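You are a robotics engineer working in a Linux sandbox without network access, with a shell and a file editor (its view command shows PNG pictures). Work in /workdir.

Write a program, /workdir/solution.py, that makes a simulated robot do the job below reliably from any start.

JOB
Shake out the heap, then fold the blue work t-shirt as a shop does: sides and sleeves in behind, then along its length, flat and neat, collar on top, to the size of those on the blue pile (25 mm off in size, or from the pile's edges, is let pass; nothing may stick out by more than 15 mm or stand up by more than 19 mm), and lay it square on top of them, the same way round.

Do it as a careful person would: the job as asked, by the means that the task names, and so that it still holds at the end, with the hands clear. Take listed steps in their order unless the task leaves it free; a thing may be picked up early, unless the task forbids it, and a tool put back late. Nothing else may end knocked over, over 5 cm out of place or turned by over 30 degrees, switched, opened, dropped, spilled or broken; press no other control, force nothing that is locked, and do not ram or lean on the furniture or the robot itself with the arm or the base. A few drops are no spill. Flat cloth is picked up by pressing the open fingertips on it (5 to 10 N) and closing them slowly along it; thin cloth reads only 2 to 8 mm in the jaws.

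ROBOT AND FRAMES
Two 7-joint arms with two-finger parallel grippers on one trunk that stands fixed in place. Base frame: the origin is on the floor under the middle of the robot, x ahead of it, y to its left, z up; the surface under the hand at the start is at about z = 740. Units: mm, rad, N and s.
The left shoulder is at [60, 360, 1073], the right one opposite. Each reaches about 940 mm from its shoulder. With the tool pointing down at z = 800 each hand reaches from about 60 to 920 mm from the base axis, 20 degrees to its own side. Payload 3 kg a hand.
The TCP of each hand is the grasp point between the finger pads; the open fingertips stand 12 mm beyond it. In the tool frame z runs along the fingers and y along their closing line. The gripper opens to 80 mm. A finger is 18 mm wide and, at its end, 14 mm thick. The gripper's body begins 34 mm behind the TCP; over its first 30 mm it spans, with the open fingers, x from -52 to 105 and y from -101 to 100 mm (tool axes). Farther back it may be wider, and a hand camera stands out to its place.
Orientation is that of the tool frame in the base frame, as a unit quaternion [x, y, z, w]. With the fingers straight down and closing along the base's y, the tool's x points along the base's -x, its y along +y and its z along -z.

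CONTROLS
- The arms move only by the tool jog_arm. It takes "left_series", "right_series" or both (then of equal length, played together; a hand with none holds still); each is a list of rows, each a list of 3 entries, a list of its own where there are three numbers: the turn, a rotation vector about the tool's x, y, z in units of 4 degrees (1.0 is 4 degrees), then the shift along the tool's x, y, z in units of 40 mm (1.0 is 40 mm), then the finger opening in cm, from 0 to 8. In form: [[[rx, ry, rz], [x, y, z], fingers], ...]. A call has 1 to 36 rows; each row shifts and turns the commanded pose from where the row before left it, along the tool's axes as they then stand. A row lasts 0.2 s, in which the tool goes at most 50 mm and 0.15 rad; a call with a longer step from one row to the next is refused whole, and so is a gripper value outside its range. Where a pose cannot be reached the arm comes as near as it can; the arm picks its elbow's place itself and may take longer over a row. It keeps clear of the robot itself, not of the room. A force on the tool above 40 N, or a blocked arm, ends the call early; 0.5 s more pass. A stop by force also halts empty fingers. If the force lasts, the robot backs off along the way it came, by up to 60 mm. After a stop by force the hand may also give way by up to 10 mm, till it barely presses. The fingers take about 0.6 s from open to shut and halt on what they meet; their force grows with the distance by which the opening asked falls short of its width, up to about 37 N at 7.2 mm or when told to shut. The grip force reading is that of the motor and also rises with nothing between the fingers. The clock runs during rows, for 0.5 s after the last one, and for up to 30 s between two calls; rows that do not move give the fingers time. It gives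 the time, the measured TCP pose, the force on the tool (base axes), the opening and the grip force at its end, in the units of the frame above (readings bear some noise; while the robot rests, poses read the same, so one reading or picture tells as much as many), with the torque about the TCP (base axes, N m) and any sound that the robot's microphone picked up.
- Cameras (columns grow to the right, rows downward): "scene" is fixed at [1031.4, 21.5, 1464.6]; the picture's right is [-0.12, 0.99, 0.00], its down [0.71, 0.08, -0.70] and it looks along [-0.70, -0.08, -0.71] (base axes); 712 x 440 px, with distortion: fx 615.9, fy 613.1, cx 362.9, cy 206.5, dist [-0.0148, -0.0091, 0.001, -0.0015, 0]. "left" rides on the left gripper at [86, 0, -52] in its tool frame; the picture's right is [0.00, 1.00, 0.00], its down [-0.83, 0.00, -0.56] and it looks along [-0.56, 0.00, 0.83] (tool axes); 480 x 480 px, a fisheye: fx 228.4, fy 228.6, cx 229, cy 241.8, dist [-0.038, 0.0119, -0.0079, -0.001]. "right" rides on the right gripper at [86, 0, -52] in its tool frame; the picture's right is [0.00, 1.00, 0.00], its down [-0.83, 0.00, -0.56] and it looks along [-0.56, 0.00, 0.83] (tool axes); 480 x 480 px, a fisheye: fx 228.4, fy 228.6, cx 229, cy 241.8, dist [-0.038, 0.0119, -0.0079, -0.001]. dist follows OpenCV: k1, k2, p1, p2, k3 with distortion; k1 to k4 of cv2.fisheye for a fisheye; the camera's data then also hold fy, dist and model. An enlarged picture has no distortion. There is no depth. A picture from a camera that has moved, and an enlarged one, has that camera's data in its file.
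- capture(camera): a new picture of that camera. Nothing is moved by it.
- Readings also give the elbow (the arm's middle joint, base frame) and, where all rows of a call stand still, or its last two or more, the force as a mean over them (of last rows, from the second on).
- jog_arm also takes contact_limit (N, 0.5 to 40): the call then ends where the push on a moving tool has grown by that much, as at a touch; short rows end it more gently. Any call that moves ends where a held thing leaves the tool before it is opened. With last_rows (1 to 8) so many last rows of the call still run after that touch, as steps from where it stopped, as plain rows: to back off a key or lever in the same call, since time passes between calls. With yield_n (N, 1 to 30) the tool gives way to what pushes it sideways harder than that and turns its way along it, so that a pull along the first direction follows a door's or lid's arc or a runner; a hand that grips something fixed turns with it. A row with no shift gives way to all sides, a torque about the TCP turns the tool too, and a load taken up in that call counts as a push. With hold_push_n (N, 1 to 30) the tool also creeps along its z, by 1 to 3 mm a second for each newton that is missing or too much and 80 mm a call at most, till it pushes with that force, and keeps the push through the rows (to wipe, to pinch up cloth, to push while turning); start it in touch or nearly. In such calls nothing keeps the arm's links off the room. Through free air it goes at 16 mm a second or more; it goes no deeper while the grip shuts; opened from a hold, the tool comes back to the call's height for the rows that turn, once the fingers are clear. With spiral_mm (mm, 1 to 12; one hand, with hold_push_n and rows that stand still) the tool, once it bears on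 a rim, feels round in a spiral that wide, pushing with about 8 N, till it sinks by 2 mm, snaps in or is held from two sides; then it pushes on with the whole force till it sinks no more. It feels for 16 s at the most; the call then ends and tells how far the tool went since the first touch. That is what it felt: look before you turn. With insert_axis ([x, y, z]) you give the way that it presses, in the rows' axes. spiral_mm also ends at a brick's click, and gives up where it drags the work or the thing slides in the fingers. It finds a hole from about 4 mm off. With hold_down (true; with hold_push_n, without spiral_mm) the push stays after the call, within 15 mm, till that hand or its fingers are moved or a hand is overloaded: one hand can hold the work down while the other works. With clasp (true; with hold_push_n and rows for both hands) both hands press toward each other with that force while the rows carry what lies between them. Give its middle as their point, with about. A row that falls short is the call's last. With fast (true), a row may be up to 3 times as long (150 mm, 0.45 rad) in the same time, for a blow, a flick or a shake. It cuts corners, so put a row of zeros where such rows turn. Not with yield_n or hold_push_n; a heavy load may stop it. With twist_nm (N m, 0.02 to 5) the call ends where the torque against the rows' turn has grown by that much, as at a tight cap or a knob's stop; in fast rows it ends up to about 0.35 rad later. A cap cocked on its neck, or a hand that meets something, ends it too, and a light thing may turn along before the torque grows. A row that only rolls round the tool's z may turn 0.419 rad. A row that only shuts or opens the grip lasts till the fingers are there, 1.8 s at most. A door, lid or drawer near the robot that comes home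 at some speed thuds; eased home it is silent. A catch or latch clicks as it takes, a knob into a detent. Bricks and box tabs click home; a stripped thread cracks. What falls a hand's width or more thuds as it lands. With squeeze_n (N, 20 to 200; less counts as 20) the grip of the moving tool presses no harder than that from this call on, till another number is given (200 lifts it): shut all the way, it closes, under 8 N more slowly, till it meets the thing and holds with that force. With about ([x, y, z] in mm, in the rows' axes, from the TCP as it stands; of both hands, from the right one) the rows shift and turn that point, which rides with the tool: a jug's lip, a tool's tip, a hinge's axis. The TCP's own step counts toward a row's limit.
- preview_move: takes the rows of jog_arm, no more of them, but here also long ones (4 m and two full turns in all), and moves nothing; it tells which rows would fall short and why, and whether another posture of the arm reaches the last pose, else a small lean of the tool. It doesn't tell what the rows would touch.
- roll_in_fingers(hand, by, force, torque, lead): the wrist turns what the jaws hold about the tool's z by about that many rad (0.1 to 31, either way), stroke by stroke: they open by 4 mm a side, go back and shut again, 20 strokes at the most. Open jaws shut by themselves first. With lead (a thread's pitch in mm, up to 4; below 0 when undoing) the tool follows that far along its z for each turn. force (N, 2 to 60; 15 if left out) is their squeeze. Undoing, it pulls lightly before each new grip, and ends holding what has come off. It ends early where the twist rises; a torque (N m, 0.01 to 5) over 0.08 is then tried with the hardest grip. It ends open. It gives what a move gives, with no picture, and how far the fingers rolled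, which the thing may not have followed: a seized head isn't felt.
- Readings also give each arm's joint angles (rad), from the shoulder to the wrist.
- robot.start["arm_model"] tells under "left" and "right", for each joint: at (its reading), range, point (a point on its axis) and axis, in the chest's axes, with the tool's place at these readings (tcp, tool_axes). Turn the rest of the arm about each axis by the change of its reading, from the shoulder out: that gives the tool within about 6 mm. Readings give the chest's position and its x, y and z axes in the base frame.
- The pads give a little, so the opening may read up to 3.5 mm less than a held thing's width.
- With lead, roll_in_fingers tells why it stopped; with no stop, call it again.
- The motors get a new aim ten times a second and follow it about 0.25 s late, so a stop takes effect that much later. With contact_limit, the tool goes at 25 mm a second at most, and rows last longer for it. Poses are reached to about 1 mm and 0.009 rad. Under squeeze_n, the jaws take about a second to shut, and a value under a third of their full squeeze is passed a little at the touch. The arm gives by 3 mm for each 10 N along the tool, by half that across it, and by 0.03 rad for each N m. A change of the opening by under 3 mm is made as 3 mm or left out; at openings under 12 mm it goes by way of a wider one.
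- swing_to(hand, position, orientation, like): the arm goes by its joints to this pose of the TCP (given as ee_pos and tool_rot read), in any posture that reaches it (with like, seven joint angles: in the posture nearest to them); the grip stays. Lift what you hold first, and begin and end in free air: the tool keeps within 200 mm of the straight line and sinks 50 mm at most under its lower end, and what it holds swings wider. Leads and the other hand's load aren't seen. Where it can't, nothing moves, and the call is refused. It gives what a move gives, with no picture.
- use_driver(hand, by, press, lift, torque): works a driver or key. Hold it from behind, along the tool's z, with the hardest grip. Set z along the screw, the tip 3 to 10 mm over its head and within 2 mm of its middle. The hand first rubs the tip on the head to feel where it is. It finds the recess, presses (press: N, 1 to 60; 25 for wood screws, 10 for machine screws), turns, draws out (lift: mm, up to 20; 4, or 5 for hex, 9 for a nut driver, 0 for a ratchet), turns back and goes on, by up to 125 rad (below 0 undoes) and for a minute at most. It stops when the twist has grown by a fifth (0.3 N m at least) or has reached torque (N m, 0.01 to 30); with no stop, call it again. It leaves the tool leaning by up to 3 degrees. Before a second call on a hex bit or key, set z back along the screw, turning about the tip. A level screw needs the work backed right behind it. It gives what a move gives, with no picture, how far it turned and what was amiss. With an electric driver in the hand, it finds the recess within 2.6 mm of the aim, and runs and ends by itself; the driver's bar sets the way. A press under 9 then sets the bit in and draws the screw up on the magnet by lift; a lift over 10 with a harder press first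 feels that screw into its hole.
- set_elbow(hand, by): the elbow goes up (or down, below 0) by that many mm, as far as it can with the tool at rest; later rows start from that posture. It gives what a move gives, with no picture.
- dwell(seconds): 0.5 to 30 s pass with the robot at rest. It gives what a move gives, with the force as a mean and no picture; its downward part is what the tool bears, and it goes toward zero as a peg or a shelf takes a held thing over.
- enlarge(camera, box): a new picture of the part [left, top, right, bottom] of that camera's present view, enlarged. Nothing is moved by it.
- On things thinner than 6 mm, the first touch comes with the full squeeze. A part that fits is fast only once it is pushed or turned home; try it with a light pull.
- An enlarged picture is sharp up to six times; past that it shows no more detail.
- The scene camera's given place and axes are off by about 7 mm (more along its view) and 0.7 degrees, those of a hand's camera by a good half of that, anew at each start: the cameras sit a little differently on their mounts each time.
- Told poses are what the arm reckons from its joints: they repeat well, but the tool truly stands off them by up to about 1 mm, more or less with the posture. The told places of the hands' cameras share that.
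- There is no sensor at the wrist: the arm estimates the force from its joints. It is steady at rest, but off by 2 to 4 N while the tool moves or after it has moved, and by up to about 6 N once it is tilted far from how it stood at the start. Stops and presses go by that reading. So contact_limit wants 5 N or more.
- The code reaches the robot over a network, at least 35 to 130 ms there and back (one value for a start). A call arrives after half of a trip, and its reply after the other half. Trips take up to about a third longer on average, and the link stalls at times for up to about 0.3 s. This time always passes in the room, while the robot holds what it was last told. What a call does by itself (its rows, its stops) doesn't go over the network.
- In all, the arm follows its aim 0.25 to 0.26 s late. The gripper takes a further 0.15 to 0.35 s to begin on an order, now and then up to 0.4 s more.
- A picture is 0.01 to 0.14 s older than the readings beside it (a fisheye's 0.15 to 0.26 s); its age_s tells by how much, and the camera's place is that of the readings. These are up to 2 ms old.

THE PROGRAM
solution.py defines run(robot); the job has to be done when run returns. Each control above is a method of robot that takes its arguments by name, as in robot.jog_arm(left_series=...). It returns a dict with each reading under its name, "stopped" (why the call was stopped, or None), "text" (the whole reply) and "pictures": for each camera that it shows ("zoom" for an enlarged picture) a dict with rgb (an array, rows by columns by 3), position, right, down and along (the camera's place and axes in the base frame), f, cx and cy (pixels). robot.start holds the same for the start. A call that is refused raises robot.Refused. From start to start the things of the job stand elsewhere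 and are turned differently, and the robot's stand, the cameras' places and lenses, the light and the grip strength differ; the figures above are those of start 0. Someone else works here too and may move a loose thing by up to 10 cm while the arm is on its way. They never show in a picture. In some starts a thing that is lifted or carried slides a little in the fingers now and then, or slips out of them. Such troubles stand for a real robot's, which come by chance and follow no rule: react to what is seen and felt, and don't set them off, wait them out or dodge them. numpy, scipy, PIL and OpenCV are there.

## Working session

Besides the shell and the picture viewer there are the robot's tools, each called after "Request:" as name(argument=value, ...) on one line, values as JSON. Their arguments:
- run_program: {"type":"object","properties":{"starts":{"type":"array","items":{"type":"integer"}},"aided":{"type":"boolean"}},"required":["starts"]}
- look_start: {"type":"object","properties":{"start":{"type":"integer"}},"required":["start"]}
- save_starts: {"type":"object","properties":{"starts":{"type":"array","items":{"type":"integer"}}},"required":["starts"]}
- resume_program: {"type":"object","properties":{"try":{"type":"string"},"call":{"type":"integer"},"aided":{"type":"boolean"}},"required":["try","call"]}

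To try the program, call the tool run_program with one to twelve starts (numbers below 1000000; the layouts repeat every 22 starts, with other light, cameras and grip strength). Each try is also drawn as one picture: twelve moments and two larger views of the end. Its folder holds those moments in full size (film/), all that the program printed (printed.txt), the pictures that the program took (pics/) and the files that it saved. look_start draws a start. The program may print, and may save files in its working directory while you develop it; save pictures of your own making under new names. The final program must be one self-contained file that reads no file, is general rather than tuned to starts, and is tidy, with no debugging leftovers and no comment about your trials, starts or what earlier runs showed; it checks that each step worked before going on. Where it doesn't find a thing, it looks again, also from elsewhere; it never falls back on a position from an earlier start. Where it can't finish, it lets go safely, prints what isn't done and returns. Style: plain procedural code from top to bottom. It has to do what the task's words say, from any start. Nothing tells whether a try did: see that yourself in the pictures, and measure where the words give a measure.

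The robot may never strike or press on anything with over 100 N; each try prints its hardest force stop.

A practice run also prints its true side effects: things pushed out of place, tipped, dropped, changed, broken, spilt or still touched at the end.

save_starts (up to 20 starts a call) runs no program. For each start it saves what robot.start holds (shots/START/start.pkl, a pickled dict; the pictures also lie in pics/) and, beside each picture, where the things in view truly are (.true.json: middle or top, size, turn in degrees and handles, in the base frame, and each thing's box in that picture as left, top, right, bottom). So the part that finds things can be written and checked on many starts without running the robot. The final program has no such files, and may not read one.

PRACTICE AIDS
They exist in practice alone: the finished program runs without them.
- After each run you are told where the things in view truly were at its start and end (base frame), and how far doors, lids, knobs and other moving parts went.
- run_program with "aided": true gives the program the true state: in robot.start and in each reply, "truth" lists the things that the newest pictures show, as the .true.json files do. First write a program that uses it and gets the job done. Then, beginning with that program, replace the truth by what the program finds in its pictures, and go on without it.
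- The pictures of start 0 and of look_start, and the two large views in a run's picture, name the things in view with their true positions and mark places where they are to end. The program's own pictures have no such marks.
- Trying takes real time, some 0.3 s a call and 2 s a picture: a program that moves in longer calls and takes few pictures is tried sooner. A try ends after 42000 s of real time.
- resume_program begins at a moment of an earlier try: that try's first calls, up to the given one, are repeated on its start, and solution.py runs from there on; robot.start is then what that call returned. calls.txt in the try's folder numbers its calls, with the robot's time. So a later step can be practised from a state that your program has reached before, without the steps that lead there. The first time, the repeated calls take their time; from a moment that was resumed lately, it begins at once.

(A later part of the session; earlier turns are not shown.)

Request:
run_program(starts=[0,3,2,6,1,5], aided=true)

```text
start 0: the program crashed; ended at 22 s after 12 calls; force stops 0; side effects: tee shirt is still touched; picture: runs/011_start0/film.png
truly, at the start (base frame, mm): blue work t-shirt middle [649.0, -9.0, 784.0], its own corners (two of the hem, then the upper outer ends) [[631.0, 84.0, 744.0], [669.0, -18.0, 742.0], [513.0, 58.0, 752.0], [702.0, 65.0, 741.0]], the middle of its top edge [628.0, -123.0, 744.0], 12% lying open
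truly, at the end (base frame, mm): blue work t-shirt middle [555.0, 423.0, 843.0], its own corners (two of the hem, then the upper outer ends) [[552.0, 323.0, 467.0], [529.0, 514.0, 712.0], [555.0, 439.0, 1220.0], [528.0, 524.0, 595.0]], the middle of its top edge [636.0, 444.0, 934.0], 8% lying open
Traceback (most recent call last):
  File "solution.py", line 610, in run
    hold_by_diagonal()
    ~~~~~~~~~~~~~~~~^^
  File "solution.py", line 400, in hold_by_diagonal
    view, mask, _ = shirt_in(capture("right"), 5)
                    ~~~~~~~~^^^^^^^^^^^^^^^^^^^^^
  File "solution.py", line 275, in shirt_in
    raise Setback("the shirt is not in view")
<run_path>.Setback: the shirt is not in view

start 3: the program ran to its end; ended at 154 s after 66 calls; force stops 0; side effects: none; picture: runs/011_start3/film.png
truly, at the start (base frame, mm): blue work t-shirt middle [585.0, 31.0, 784.0], its own corners (two of the hem, then the upper outer ends) [[567.0, 124.0, 744.0], [605.0, 22.0, 742.0], [449.0, 98.0, 752.0], [638.0, 105.0, 741.0]], the middle of its top edge [564.0, -83.0, 744.0], 12% lying open
truly, at the end (base frame, mm): blue work t-shirt middle [529.0, 48.0, 756.0], its own corners (two of the hem, then the upper outer ends) [[698.0, 88.0, 742.0], [686.0, 19.0, 753.0], [513.0, 46.0, 745.0], [525.0, 157.0, 752.0]], the middle of its top edge [679.0, 77.0, 768.0], 24% lying open; folded blue t-shirt middle [509.0, -727.0, 777.0], turned -92.0 degrees; folded blue t-shirt middle [526.0, -726.0, 757.0], turned -94.0 degrees; shirt board middle [516.0, -724.0, 744.0], turned -93.0 degrees

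start 2: the program ran to its end; ended at 170 s after 65 calls; force stops 0; side effects: none; picture: runs/011_start2/film.png
truly, at the start (base frame, mm): blue work t-shirt middle [613.0, 98.0, 784.0], its own corners (two of the hem, then the upper outer ends) [[568.0, 182.0, 744.0], [635.0, 96.0, 742.0], [463.0, 120.0, 752.0], [641.0, 185.0, 741.0]], the middle of its top edge [629.0, -17.0, 744.0], 12% lying open
truly, at the end (base frame, mm): blue work t-shirt middle [593.0, 47.0, 755.0], its own corners (two of the hem, then the upper outer ends) [[768.0, 90.0, 745.0], [762.0, 29.0, 741.0], [447.0, -141.0, 741.0], [643.0, 136.0, 749.0]], the middle of its top edge [687.0, 19.0, 774.0], 32% lying open; folded blue t-shirt middle [564.0, -738.0, 777.0], turned -90.0 degrees; folded blue t-shirt middle [581.0, -734.0, 757.0], turned -92.0 degrees; shirt board middle [571.0, -734.0, 744.0], turned -91.0 degrees

start 6: the program crashed; ended at 27 s after 12 calls; force stops 0; side effects: tee shirt is still touched; picture: runs/011_start6/film.png
truly, at the start (base frame, mm): blue work t-shirt middle [607.0, -18.0, 784.0], its own corners (two of the hem, then the upper outer ends) [[615.0, 77.0, 744.0], [624.0, -32.0, 742.0], [494.0, 84.0, 752.0], [678.0, 39.0, 741.0]], the middle of its top edge [556.0, -122.0, 744.0], 12% lying open
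truly, at the end (base frame, mm): blue work t-shirt middle [518.0, 428.0, 834.0], its own corners (two of the hem, then the upper outer ends) [[540.0, 360.0, 445.0], [488.0, 497.0, 697.0], [521.0, 448.0, 1222.0], [490.0, 527.0, 585.0]], the middle of its top edge [589.0, 475.0, 929.0], 8% lying open
Traceback (most recent call last):
  File "solution.py", line 610, in run
    hold_by_diagonal()
    ~~~~~~~~~~~~~~~~^^
  File "solution.py", line 400, in hold_by_diagonal
    view, mask, _ = shirt_in(capture("right"), 5)
                    ~~~~~~~~^^^^^^^^^^^^^^^^^^^^^
  File "solution.py", line 275, in shirt_in
    raise Setback("the shirt is not in view")
<run_path>.Setback: the shirt is not in view

start 1: the program crashed; ended at 28 s after 12 calls; force stops 0; side effects: tee shirt is still touched; picture: runs/011_start1/film.png
truly, at the start (base frame, mm): blue work t-shirt middle [536.0, 62.0, 784.0], its own corners (two of the hem, then the upper outer ends) [[516.0, 155.0, 744.0], [557.0, 54.0, 742.0], [398.0, 125.0, 752.0], [588.0, 139.0, 741.0]], the middle of its top edge [519.0, -52.0, 744.0], 12% lying open
truly, at the end (base frame, mm): blue work t-shirt middle [508.0, 437.0, 840.0], its own corners (two of the hem, then the upper outer ends) [[617.0, 423.0, 504.0], [504.0, 481.0, 700.0], [500.0, 446.0, 1215.0], [479.0, 526.0, 591.0]], the middle of its top edge [578.0, 476.0, 935.0], 8% lying open
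Traceback (most recent call last):
  File "solution.py", line 610, in run
    hold_by_diagonal()
    ~~~~~~~~~~~~~~~~^^
  File "solution.py", line 400, in hold_by_diagonal
    view, mask, _ = shirt_in(capture("right"), 5)
                    ~~~~~~~~^^^^^^^^^^^^^^^^^^^^^
  File "solution.py", line 275, in shirt_in
    raise Setback("the shirt is not in view")
<run_path>.Setback: the shirt is not in view

start 5: the program ran to its end; ended at 156 s after 67 calls; force stops 0; side effects: none; picture: runs/011_start5/film.png
truly, at the start (base frame, mm): blue work t-shirt middle [496.0, 8.0, 784.0], its own corners (two of the hem, then the upper outer ends) [[475.0, 101.0, 744.0], [517.0, 0.0, 742.0], [358.0, 71.0, 752.0], [547.0, 84.0, 741.0]], the middle of its top edge [479.0, -106.0, 744.0], 12% lying open
truly, at the end (base frame, mm): blue work t-shirt middle [511.0, 64.0, 757.0], its own corners (two of the hem, then the upper outer ends) [[735.0, 122.0, 742.0], [691.0, 34.0, 761.0], [575.0, 18.0, 755.0], [359.0, 221.0, 756.0]], the middle of its top edge [659.0, 95.0, 782.0], 28% lying open; folded blue t-shirt middle [465.0, -664.0, 777.0], turned -88.0 degrees; folded blue t-shirt middle [482.0, -658.0, 757.0], turned -91.0 degrees; shirt board middle [472.0, -660.0, 744.0], turned -90.0 degrees
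```

```bash
cd /workdir && ls runs/011_start3 runs/011_start0 && cut -c1-330 runs/011_start0/log.txt && echo && cut -c1-330 runs/011_start3/log.txt
```

```text
runs/011_start0:
calls.txt
d01_table.png
d02_heap.png
film
film.png
k01.pkl
k02.pkl
log.txt
pics
printed.txt
solution.py

runs/011_start3:
calls.txt
d01_table.png
d02_heap.png
d03_tail.png
d04_third.png
d05_faceup.png
d06_facedown.png
d07_strip.png
d08_hanging_scene.png
d09_packet.png
d10_packet_scene.png
film
film.png
k01.pkl
k02.pkl
k03.pkl
k04.pkl
k05.pkl
k06.pkl
k07.pkl
log.txt
pics
printed.txt
solution.py
   jog t=2.0 rows=7 | l [495, 120, 1142] err=[0, 0, 0] 0.3deg F=[1, 0, -1] w=80.0 q=[0.3, -0.1, 0.2, 2.0, 0.1, 1.5, 0.4] | r [545, -680, 1142] err=[0, 0, 0] 0.3deg F=[-1, -2, 1] w=80.0 q=[-0.3, 0.2, -0.3, 1.6, -0.1, 1.5, -0.6] 
[survey] t=2.0 wall=3 near=384.0 left=172.0 pile=[600.6, -716.3] pile_left=-539.0 own [[631, 84, 744], [669, -18, 742], [513, 58, 752], [702, 65, 741]] neck [628, -123, 744] top 885.0 open 0.12
   jog t=3.7 rows=4 | l [624, 2, 1082] err=[-1, 0, 0] 0.3deg F=[0, 0, 1] w=80.0 q=[0.4, 0.5, 0.2, 1.3, 0.0, 1.5, 0.6] 
   jog t=5.3 rows=4 | r [584, -600, 1082] err=[0, 0, 0] 0.3deg F=[0, 0, 1] w=80.0 q=[-0.3, 0.1, -0.2, 1.9, 0.0, 1.1, -1.5] 
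   jog t=6.9 rows=5 | l [519, 29, 779] err=[0, 0, 1] 0.3deg F=[1, -1, 1] w=60.1 q=[0.4, 0.6, 0.2, 2.1, -0.2, 0.5, 0.5] 
   jog t=8.1 rows=3 | l [519, 30, 755] err=[0, 0, 1] 0.2deg F=[-1, 2, 2] w=60.1 q=[0.4, 0.6, 0.2, 2.1, -0.2, 0.4, 0.5] 
   jog t=11.4 rows=5 | l [519, 30, 755] err=[0, 0, 1] 0.2deg F=[-1, 1, 2] w=5.9 q=[0.4, 0.6, 0.2, 2.1, -0.2, 0.4, 0.5] 
[pinched] t=11.4 wall=186 own [[631, 84, 744], [669, -18, 742], [511, 34, 752], [702, 65, 741]] neck [628, -123, 744] top 884.0 open 0.11
   jog t=17.3 rows=26 | l [554, -230, 1542] err=[0, 0, 0] 0.2deg F=[-1, 2, -2] w=5.9 q=[0.6, 0.4, 0.4, 1.0, -0.3, 0.4, 0.3] 
[hang] t=17.3 wall=424 own [[653, -368, 849], [540, -283, 1060], [555, -231, 1532], [538, -279, 942]] neck [622, -184, 1288] top 1570.0 open 0.09
   jog t=21.9 rows=19 | l [554, 430, 1223] err=[0, 0, 1] 0.4deg F=[1, 0, -1] w=5.9 q=[-0.0, -0.2, -0.1, 1.9, -0.0, 1.4, -1.5] | r [594, -170, 1022] err=[0, 0, 0] 0.2deg F=[-2, -1, 0] w=80.0 q=[0.2, 0.2, 0.2, 1.9, -0.2, 1.2, -0.6] 

   jog t=2.0 rows=7 | l [495, 120, 1142] err=[0, 0, 0] 0.2deg F=[-1, 2, -1] w=80.0 q=[0.2, -0.1, 0.2, 2.0, 0.1, 1.5, 0.4] | r [545, -680, 1142] err=[0, 0, 0] 0.3deg F=[0, 1, 0] w=80.0 q=[-0.2, 0.2, -0.3, 1.6, -0.1, 1.5, -0.6] 
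[survey] t=2.0 wall=3 near=286.0 left=228.0 pile=[496.2, -732.1] pile_left=-561.0 own [[567, 124, 744], [605, 22, 742], [449, 98, 752], [638, 105, 741]] neck [564, -83, 744] top 885.0 open 0.12
   jog t=3.6 rows=4 | l [611, 58, 1083] err=[0, 0, 1] 0.1deg F=[1, 2, -1] w=80.0 q=[0.3, 0.4, 0.3, 1.5, 0.0, 1.4, 0.5] 
   jog t=5.1 rows=4 | r [486, -599, 1082] err=[0, 1, 0] 0.2deg F=[-1, 0, 1] w=80.0 q=[-0.2, -0.2, -0.3, 2.3, -0.1, 1.1, -1.5] 
   jog t=6.7 rows=5 | l [459, 74, 778] err=[0, 0, 0] 0.3deg F=[1, 3, 1] w=60.2 q=[0.4, 0.4, 0.2, 2.4, -0.3, 0.3, 0.5] 
   jog t=7.9 rows=3 | l [460, 74, 755] err=[0, -1, 1] 0.1deg F=[0, 2, 2] w=60.2 q=[0.4, 0.5, 0.2, 2.4, -0.3, 0.3, 0.5] 
   jog t=14.2 rows=5 | l [460, 74, 755] err=[0, -1, 1] 0.3deg F=[-1, 2, 0] w=6.1 q=[0.4, 0.5, 0.2, 2.4, -0.3, 0.3, 0.5] 
[pinched] t=14.2 wall=316 own [[567, 124, 744], [605, 22, 742], [446, 86, 756], [638, 105, 741]] neck [564, -83, 744] top 884.0 open 0.11
   jog t=20.2 rows=26 | l [499, -231, 1542] err=[-1, -1, 0] 0.2deg F=[-2, -3, -4] w=6.1 q=[0.6, 0.3, 0.5, 1.0, -0.3, 0.7, 0.3] 
[hang] t=20.2 wall=555 own [[616, -378, 839], [490, -294, 1049], [495, -225, 1527], [486, -310, 935]] neck [528, -184, 1278] top 1568.0 open 0.09
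   jog t=25.4 rows=19 | l [500, 430, 1222] err=[0, 0, 0] 0.1deg F=[-1, 0, -1] w=6.1 q=[0.0, -0.4, -0.1, 2.1, -0.1, 1.4, -1.5] | r [540, -171, 1022] err=[0, -1, 0] 0.1deg F=[0, -1, 1] w=80.0 q=[0.2, 0.1, 0.2, 2.1, -0.2, 1.2, -0.6] 
[tail] t=25.4 wall=734 end=[574.2, -28.8] out=[0.1, -1.0] own [[572, -34, 757], [503, 353, 697], [500, 445, 1222], [470, 143, 741]] neck [510, 424, 917] top 1239.0 open 0.18
   jog t=27.6 rows=4 | r [574, -10, 776] err=[1, -1, 0] 0.3deg F=[-1, 1, 1] w=49.9 q=[0.3, 0.7, 0.3, 1.9, -0.3, 0.6, -0.8] 
   jog t=28.8 rows=3 | r [573, -9, 753] err=[1, -1, 0] 0.3deg F=[1, 0, 3] w=49.9 q=[0.3, 0.8, 0.3, 1.9, -0.4, 0.6, -0.8] 
   jog t=31.9 rows=5 | r [572, -8, 753] err=[1, 0, 0] 0.3deg F=[-1, 0, 3] w=3.8 q=[0.3, 0.8, 0.3, 1.9, -0.4, 0.6, -0.8] 
[pinched] t=31.9 wall=1002 own [[566, -39, 758], [502, 353, 697], [500, 444, 1222], [470, 143, 741]] neck [510, 423, 918] top 1239.0 open 0.18
   jog t=37.2 rows=22 | r [720, -352, 972] err=[0, 0, 0] 0.1deg F=[1, 2, -1] w=3.8 q=[0.1, 0.4, -0.2, 1.7, 0.3, 1.0, -1.8] | l [740, 207, 812] err=[0, -1, 0] 0.4deg F=[1, 0, -2] w=5.4 q=[0.4, 0.8, -0.2, 1.6, 0.2, 0.8, -0.9] 
   jog t=39.1 rows=3 | l [740, 206, 812] err=[0, -2, 0] 0.3deg F=[0, -1, -3] w=55.0 q=[0.4, 0.8, -0.2, 1.6, 0.2, 0.8, -0.9] 
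   jog t=40.5 rows=4 | l [740, 207, 962] err=[0, -1, 0] 0.3deg F=[0, 1, -2] w=55.0 q=[0.4, 0.6, -0.2, 1.6, 0.1, 1.0, -0.9] 
   jog t=42.3 rows=6 | l [575, -12, 1043] err=[0, 0, 1] 0.0deg F=[2, 2, -2] w=80.0 q=[0.8, 0.4, -0.3, 1.6, 0.2, 1.4, 0.5] 
[third] t=42.3 wall=1344 fit=[1002.8, -324.5, 132.9] miss=4.8 own [[712, -382, 971], [600, -153, 741], [773, 264, 712], [415, -166, 741]] neck [572, 172, 742] top 990.0 open 0.46
   jog t=44.8 rows=5 | l [483, 32, 774] err=[0, 0, 0] 0.3deg F=[1, -3, -2] w=50.2 q=[0.8, 0.5, -0.1, 2.2, 0.1, 0.4, -0.3] 
   jog t=46.0 rows=3 | l [484, 32, 755] err=[1, -1, 4] 0.4deg F=[1, 2, 6] w=50.2 q=[0.8, 0.6, -0.1, 2.2, 0.2, 0.3, -0.3] 
   jog t=52.3 rows=5 | l [484, 31, 755] err=[1, -1, 4] 0.3deg F=[1, 2, 8] w=4.2 q=[0.8, 0.6, -0.1, 2.2, 0.2, 0.3, -0.3] 
[pinched] t=52.3 wall=1612 own [[712, -383, 971], [600, -153, 742], [756, 261, 704], [414, -144, 741]] neck [553, 159, 742] top 991.0 open 0.45
   jog t=55.3 rows=8 | l [579, 150, 1352] err=[-1, 0, 0] 0.2deg F=[1, 1, -1] w=4.2 q=[0.5, 0.1, -0.2, 1.2, 0.0, 1.8, -1.2] | r [581, -365, 1352] err=[1, 0, 0] 0.2deg F=[0, 2, -2] w=3.8 q=[0.2, -0.0, -0.2, 1.3, -0.0, 1.8, -1.6] 
   span 515 pull 0.1
   jog t=56.8 rows=1 | l [579, 157, 1353] err=[-1, 0, 1] 0.2deg F=[0, 0, -1] w=4.2 q=[0.5, 0.1, -0.2, 1.2, 0.0, 1.8, -1.2] | r [580, -372, 1352] err=[0, 0, 0] 0.2deg F=[2, 2, -1] w=3.8 q=[0.2, -0.0, -0.2, 1.4, -0.0, 1.8, -1.6] 
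   span 529 pull 1.1
   jog t=57.7 rows=1 | l [579, 164, 1353] err=[-1, 0, 1] 0.2deg F=[0, -2, -3] w=4.2 q=[0.5, 0.1, -0.2, 1.2, 0.0, 1.8, -1.2] | r [580, -379, 1352] err=[0, 0, 0] 0.2deg F=[-1, 1, 0] w=3.8 q=[0.2, -0.0, -0.2, 1.4, -0.0, 1.8, -1.6] 
   span 543 pull 1.4
   jog t=58.5 rows=1 | l [580, 171, 1352] err=[0, 0, 0] 0.2deg F=[0, -4, -2] w=4.2 q=[0.5, 0.1, -0.2, 1.2, 0.0, 1.8, -1.2] | r [580, -386, 1352] err=[0, 0, 0] 0.1deg F=[1, 2, 0] w=3.8 q=[0.2, -0.0, -0.2, 1.3, -0.0, 1.8, -1.6] 
   span 557 pull 3.0
   jog t=59.3 rows=1 | l [580, 178, 1352] err=[0, 0, 0] 0.2deg F=[1, -3, -1] w=4.2 q=[0.5, 0.1, -0.2, 1.2, 0.0, 1.8, -1.2] | r [580, -393, 1352] err=[0, 0, 0] 0.2deg F=[0, 1, 0] w=3.8 q=[0.2, -0.0, -0.2, 1.3, -0.0, 1.8, -1.6] 
   span 571 pull 2.2
   jog t=60.0 rows=1 | l [580, 185, 1352] err=[0, 0, 0] 0.2deg F=[0, -4, -1] w=4.2 q=[0.5, 0.1, -0.2, 1.2, 0.0, 1.8, -1.3] | r [580, -400, 1352] err=[0, 0, 0] 0.2deg F=[-1, 4, -1] w=3.8 q=[0.2, -0.0, -0.2, 1.3, -0.0, 1.8, -1.6] 
   span 585 pull 3.7
   jog t=66.8 rows=28 | l [320, 151, 782] err=[0, 1, 0] 0.4deg F=[1, -1, -2] w=4.2 q=[0.8, 0.2, -0.1, 2.9, 0.1, 0.1, -1.0] | r [320, -425, 782] err=[0, 0, 0] 0.2deg F=[0, 1, 1] w=3.8 q=[0.1, 0.1, -0.3, 2.9, 0.1, 0.4, -1.9] 
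[laid] t=66.8 wall=2003 own [[313, -456, 785], [732, -408, 742], [821, 145, 747], [462, 64, 750]] neck [446, 213, 742] top 797.0 open 0.81
   jog t=68.5 rows=3 | l [320, 150, 782] err=[0, 0, 0] 0.4deg F=[1, -1, -2] w=30.1 q=[0.8, 0.2, -0.1, 2.9, 0.1, 0.1, -1.0] | r [320, -425, 782] err=[0, 0, 0] 0.2deg F=[0, 0, 1] w=29.8 q=[0.1, 0.1, -0.3, 2.9, 0.1, 0.4, -1.9] 
   jog t=69.7 rows=3 | l [320, 176, 872] err=[0, 1, 0] 0.2deg F=[2, 2, 0] w=30.1 q=[0.7, -0.2, -0.2, 2.9, -0.1, 0.5, -0.9] | r [320, -426, 872] err=[0, -1, 0] 0.4deg F=[0, 2, -2] w=29.8 q=[0.1, -0.3, -0.3, 2.9, -0.1, 0.8, -1.7] 
   jog t=72.2 rows=9 | l [645, 20, 1103] err=[0, 0, 1] 0.2deg F=[2, 1, -2] w=80.0 q=[0.6, 0.6, -0.1, 1.2, 0.2, 1.6, 0.5] | r [644, -320, 1102] err=[0, 0, 0] 0.1deg F=[-2, 0, -1] w=80.0 q=[0.0, 0.2, 0.0, 1.7, 0.0, 1.5, 0.1] 
[faceup] t=72.2 wall=2086 fit=[538.6, -427.2, 96.4] miss=2.2 span=605.8 own [[308, -461, 744], [732, -408, 742], [821, 145, 747], [463, 64, 750]] neck [447, 214, 742] top 778.0 open 0.82
   jog t=75.2 rows=7 | l [606, 199, 775] err=[0, -1, 1] 0.2deg F=[1, 0, 1] w=49.9 q=[0.3, 0.6, 0.0, 2.1, -0.0, 0.4, -1.2] | r [643, -405, 774] err=[0, 0, 0] 0.1deg F=[0, 2, 0] w=49.9 q=[0.1, 0.6, -0.2, 2.1, 0.2, 0.5, 1.3] 
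   jog t=76.3 rows=3 | l [606, 200, 755] err=[1, -1, 5] 0.3deg F=[1, 1, 6] w=49.9 q=[0.3, 0.6, 0.0, 2.1, -0.0, 0.4, -1.2] | r [644, -405, 754] err=[0, 0, 3] 0.1deg F=[-1, 2, 10] w=49.9 q=[0.1, 0.7, -0.1, 2.0, 0.2, 0.5, 1.3] 
   jog t=82.7 rows=5 | l [607, 200, 755] err=[1, -1, 5] 0.3deg F=[-2, 0, 10] w=3.8 q=[0.3, 0.6, 0.0, 2.1, -0.0, 0.4, -1.2] | r [644, -405, 754] err=[0, 0, 3] 0.4deg F=[0, 2, 7] w=3.8 q=[0.1, 0.7, -0.1, 2.0, 0.2, 0.4, 1.3] 
[pinched] t=82.7 wall=2301 own [[306, -463, 742], [710, -413, 742], [805, 156, 748], [470, 67, 742]] neck [471, 217, 742] top 768.0 open 0.81
   jog t=91.1 rows=38 | l [393, 150, 829] err=[0, 0, 0] 0.4deg F=[3, 1, -1] w=3.8 q=[0.4, 0.1, 0.1, 2.7, -0.0, 0.3, -1.0] | r [392, -456, 829] err=[0, 0, 0] 0.3deg F=[0, 0, -1] w=3.8 q=[0.1, 0.0, -0.4, 2.9, 0.0, 0.2, 1.3] 
   jog t=92.3 rows=38 | l [320, 151, 764] err=[0, 1, 0] 0.4deg F=[4, 2, 0] w=3.8 q=[0.6, 0.3, -0.0, 2.9, -0.2, -0.0, -0.7] | r [320, -455, 764] err=[0, 1, 0] 0.3deg F=[0, 3, -1] w=3.8 q=[0.0, 0.2, -0.3, 2.9, 0.3, 0.2, 1.0] 
[laid] t=92.3 wall=2561 own [[659, -490, 742], [389, -463, 747], [516, 88, 751], [800, 51, 743]] neck [449, 184, 742] top 768.0 open 0.74
   jog t=94.7 rows=3 | l [320, 150, 763] err=[0, 0, -1] 0.4deg F=[2, 3, -1] w=29.8 q=[0.6, 0.3, -0.0, 2.9, -0.2, -0.0, -0.7] | r [320, -455, 764] err=[0, 1, 0] 0.3deg F=[0, 2, 0] w=29.8 q=[0.0, 0.2, -0.3, 2.9, 0.3, 0.2, 1.0] 
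   jog t=96.0 rows=3 | l [320, 176, 853] err=[0, 1, -1] 0.3deg F=[-1, 0, 0] w=29.8 q=[0.4, -0.2, 0.3, 2.9, 0.1, 0.4, -1.0] | r [320, -476, 854] err=[0, 0, 0] 0.2deg F=[1, 1, -1] w=29.8 q=[0.0, -0.2, -0.5, 2.9, -0.2, 0.6, 1.3] 
   jog t=98.5 rows=9 | l [644, 21, 1102] err=[0, 1, 0] 0.3deg F=[2, 0, -3] w=80.0 q=[0.4, 0.6, 0.2, 1.2, 0.0, 1.6, 0.5] | r [645, -319, 1102] err=[0, 1, 0] 0.1deg F=[0, 1, 0] w=80.0 q=[0.4, 0.2, -0.4, 1.7, 0.1, 1.5, 0.0] 
[facedown] t=98.5 wall=2631 fit=[425.0, -463.5, 86.0] miss=3.0 inset=22 yaw=-27.2 hemwidth=361.2 armpit=368.4 own [[659, -490, 742], [399, -462, 747], [517, 87, 751], [800, 51, 743]] neck [450, 184, 742] top 761.0 open 0.75
   jog t=100.9 rows=7 | l [768, -4, 775] err=[0, 0, 0] 0.3deg F=[-1, 0, -2] w=45.1 q=[0.4, 1.2, 0.2, 1.0, -0.2, 0.9, 0.1] | r [650, -480, 774] err=[0, 0, 0] 0.2deg F=[1, 2, -1] w=45.1 q=[0.3, 0.7, -0.5, 2.0, 0.6, 0.6, 1.0] 
   jog t=102.1 rows=3 | l [769, -5, 756] err=[0, 0, 3] 0.2deg F=[-1, 0, 4] w=45.1 q=[0.4, 1.2, 0.2, 1.0, -0.2, 0.8, 0.1] | r [650, -481, 754] err=[0, 0, 2] 0.2deg F=[-1, 1, 9] w=45.1 q=[0.3, 0.8, -0.4, 1.9, 0.6, 0.6, 1.0] 
   jog t=108.4 rows=5 | l [769, -6, 756] err=[0, 0, 3] 0.3deg F=[-1, 0, 3] w=4.8 q=[0.4, 1.2, 0.2, 1.0, -0.2, 0.8, 0.1] | r [650, -481, 754] err=[1, 0, 3] 0.3deg F=[-2, 3, 6] w=3.2 q=[0.3, 0.8, -0.4, 1.9, 0.6, 0.6, 1.0] 
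[pinched] t=108.4 wall=2801 own [[651, -486, 753], [412, -465, 747], [518, 87, 751], [794, 29, 742]] neck [451, 184, 742] top 765.0 open 0.74
   jog t=111.4 rows=12 | l [417, 6, 770] err=[0, 1, 0] 0.3deg F=[2, 1, 1] w=4.8 q=[0.5, 0.6, 0.3, 2.0, -0.1, 0.9, 0.3] | r [509, -477, 770] err=[0, 0, 0] 0.3deg F=[0, 1, 1] w=3.2 q=[0.3, 0.5, -0.4, 2.4, 0.7, 0.3, 0.9] 
   jog t=117.4 rows=3 | l [417, 5, 770] err=[0, 1, 0] 0.2deg F=[2, 1, 0] w=23.7 q=[0.5, 0.6, 0.3, 2.0, -0.1, 0.9, 0.3] | r [509, -477, 770] err=[0, 0, 0] 0.2deg F=[2, 0, 1] w=24.3 q=[0.3, 0.5, -0.4, 2.4, 0.7, 0.3, 0.9] 
   jog t=118.6 rows=3 | l [391, 6, 860] err=[0, 1, 0] 0.2deg F=[1, 1, -2] w=23.7 q=[0.4, 0.4, 0.3, 2.1, 0.0, 1.1, 0.3] | r [489, -476, 859] err=[0, 0, -1] 0.2deg F=[1, 2, 0] w=24.3 q=[0.5, 0.2, -0.8, 2.6, 0.3, 0.5, 1.2] 
   jog t=120.8 rows=8 | l [584, 19, 1102] err=[-1, -1, 0] 0.3deg F=[1, 4, -1] w=80.0 q=[0.4, 0.3, 0.2, 1.5, 0.0, 1.5, 0.6] | r [585, -320, 1101] err=[0, 0, -1] 0.2deg F=[1, 1, 0] w=80.0 q=[0.7, 0.1, -0.6, 1.9, 0.0, 1.4, 0.0] 
[strip] t=120.8 wall=3199 widths=[247.6, 249.7, 245.9, 246.1, 246.2, 250.4, 252.6] span=204.6 hang=662.2 length=690.1 own [[481, -481, 751], [411, -465, 747], [517, 86, 747], [441, 0, 755]] neck [451, 184, 742] top 793.0 open 0.49
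   jog t=125.8 rows=13 | l [547, 161, 849] err=[3, -13, 73] 14.8deg F=[0, -1, 1] w=52.8 q=[-0.8, 0.7, 1.1, 2.2, -1.0, 0.8, -1.8] | r [372, 105, 862] err=[32, -65, 86] 1.6deg F=[1, 1, 1] w=52.8 q=[1.2, 0.4, -0.2, 2.2, 0.2, 0.6, 0.8]  !! right hand out of reach, approached as far as the arm can: row 11 (row 11: the arm would meet 
   jog t=128.7 rows=12 | l [544, 173, 756] err=[0, -1, 4] 0.5deg F=[0, 3, 10] w=49.6 q=[-0.6, 0.9, 0.9, 2.2, -1.2, 0.7, -1.7] | r [339, 170, 756] err=[0, 0, 3] 0.5deg F=[-1, 1, 6] w=49.9 q=[1.3, 0.7, -0.2, 2.0, 0.2, 0.5, 0.9] 
   jog t=135.1 rows=5 | l [545, 173, 757] err=[1, -1, 4] 0.3deg F=[0, 1, 7] w=4.5 q=[-0.6, 0.9, 0.9, 2.2, -1.2, 0.7, -1.8] | r [340, 171, 756] err=[1, 1, 3] 0.2deg F=[0, 1, 8] w=3.8 q=[1.3, 0.7, -0.2, 2.0, 0.2, 0.5, 0.9] 
[pinched] t=135.1 wall=3486 own [[476, -468, 751], [406, -452, 747], [515, 102, 747], [443, 16, 755]] neck [455, 187, 745] top 794.0 open 0.48
   jog t=139.5 rows=19 | l [670, 163, 1430] err=[0, 0, 1] 0.5deg F=[-1, 0, -1] w=4.2 q=[-0.5, 0.4, 1.2, 1.0, -0.5, 1.6, -1.1] | r [669, -42, 1430] err=[-1, 0, 0] 0.3deg F=[3, 1, 2] w=3.8 q=[0.9, 0.3, -0.5, 1.0, 0.2, 1.3, -1.2] 
[hanging] t=139.5 wall=3617 own [[704, 59, 777], [698, 16, 792], [670, 86, 1286], [684, 110, 1223]] neck [660, 74, 1412] top 1433.0 open 0.06
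   jog t=146.5 rows=25 | l [655, 163, 784] err=[0, 1, 2] 0.4deg F=[0, 0, 0] w=4.5 q=[0.1, 0.7, 0.2, 1.9, -0.2, 0.6, -1.1] | r [655, -42, 784] err=[0, 0, 2] 0.2deg F=[0, 1, 0] w=3.8 q=[0.8, 0.8, -0.3, 1.7, 0.4, 0.7, -1.3] 
   jog t=148.1 rows=3 | l [655, 163, 783] err=[0, 1, 1] 0.5deg F=[1, 1, 0] w=24.3 q=[0.1, 0.7, 0.2, 1.9, -0.2, 0.6, -1.1] | r [655, -43, 784] err=[0, 0, 2] 0.1deg F=[2, 0, -1] w=23.7 q=[0.8, 0.8, -0.3, 1.7, 0.4, 0.7, -1.3] 
   jog t=149.3 rows=3 | l [680, 163, 872] err=[0, 1, 0] 0.4deg F=[1, 0, -2] w=24.3 q=[0.1, 0.6, 0.3, 1.8, -0.2, 0.8, -1.1] | r [680, -43, 873] err=[0, 0, 1] 0.2deg F=[1, 2, -1] w=23.7 q=[0.8, 0.7, -0.4, 1.6, 0.3, 0.9, -1.3] 
   jog t=151.2 rows=6 | r [519, -420, 1055] err=[-1, 0, 3] 0.4deg F=[0, 1, 1] w=23.7 q=[0.7, -0.3, -0.8, 2.4, -0.3, 1.0, 0.1] 
   jog t=153.4 rows=8 | l [615, 61, 1103] err=[0, 1, 1] 0.3deg F=[1, 0, -1] w=80.0 q=[0.4, 0.4, 0.1, 1.5, 0.1, 1.5, 0.5] 
[packet] t=153.4 wall=3890 rect=[267.8, 331.1] own [[698, 88, 742], [686, 19, 753], [513, 46, 745], [525, 157, 752]] neck [679, 77, 768] top 789.0 open 0.24
```

```bash
cd /workdir && cat grid.py montage.py; python3 grid.py 3 600 runs/011_start3/d*.png
```

```text
import sys,cv2,numpy as np,glob,os
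# grid.py cols width files... ; table maps (500x800) are cropped
cols,w=int(sys.argv[1]),int(sys.argv[2]); ims=[]
for f in sys.argv[3:]:
    im=cv2.imread(f)
    if im is None: continue
    if im.shape[:2]==(500,800): im=im[70:490,60:620]
    h=int(w*0.75); s=min(w/im.shape[1],h/im.shape[0]); im=cv2.resize(im,None,fx=s,fy=s,interpolation=cv2.INTER_AREA if s<1 else cv2.INTER_CUBIC)
    c=np.zeros((h,w,3),'u1'); c[:im.shape[0],:im.shape[1]]=im[:h,:w]
    cv2.putText(c,f.replace('runs/','').replace('start','s')[:-4],(3,13),0,0.42,(0,255,255),1); ims.append(c)
while len(ims)%cols: ims.append(np.zeros_like(ims[0]))
cv2.imwrite('m.png',np.vstack([np.hstack(ims[i:i+cols]) for i in range(0,len(ims),cols)]))
import sys, cv2, numpy as np
def montage(files, out, cols, w):
    ims=[]
    for f in files:
        im=cv2.imread(f); s=w/im.shape[1]; im=cv2.resize(im,None,fx=s,fy=s,interpolation=cv2.INTER_AREA if s<1 else cv2.INTER_CUBIC)
        cv2.putText(im,f[-28:],(3,12),0,0.4,(0,255,255),1); ims.append(im)
    h=max(i.shape[0] for i in ims); rows=(len(ims)+cols-1)//cols
    M=np.zeros((rows*h,cols*w,3),np.uint8)
    for k,i in enumerate(ims): M[k//cols*h:k//cols*h+i.shape[0],k%cols*w:k%cols*w+i.shape[1]]=i[:,:w]
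    cv2.imwrite(out,M)
if __name__=='__main__': montage(sys.argv[4:],sys.argv[1],int(sys.argv[2]),int(sys.argv[3]))
```

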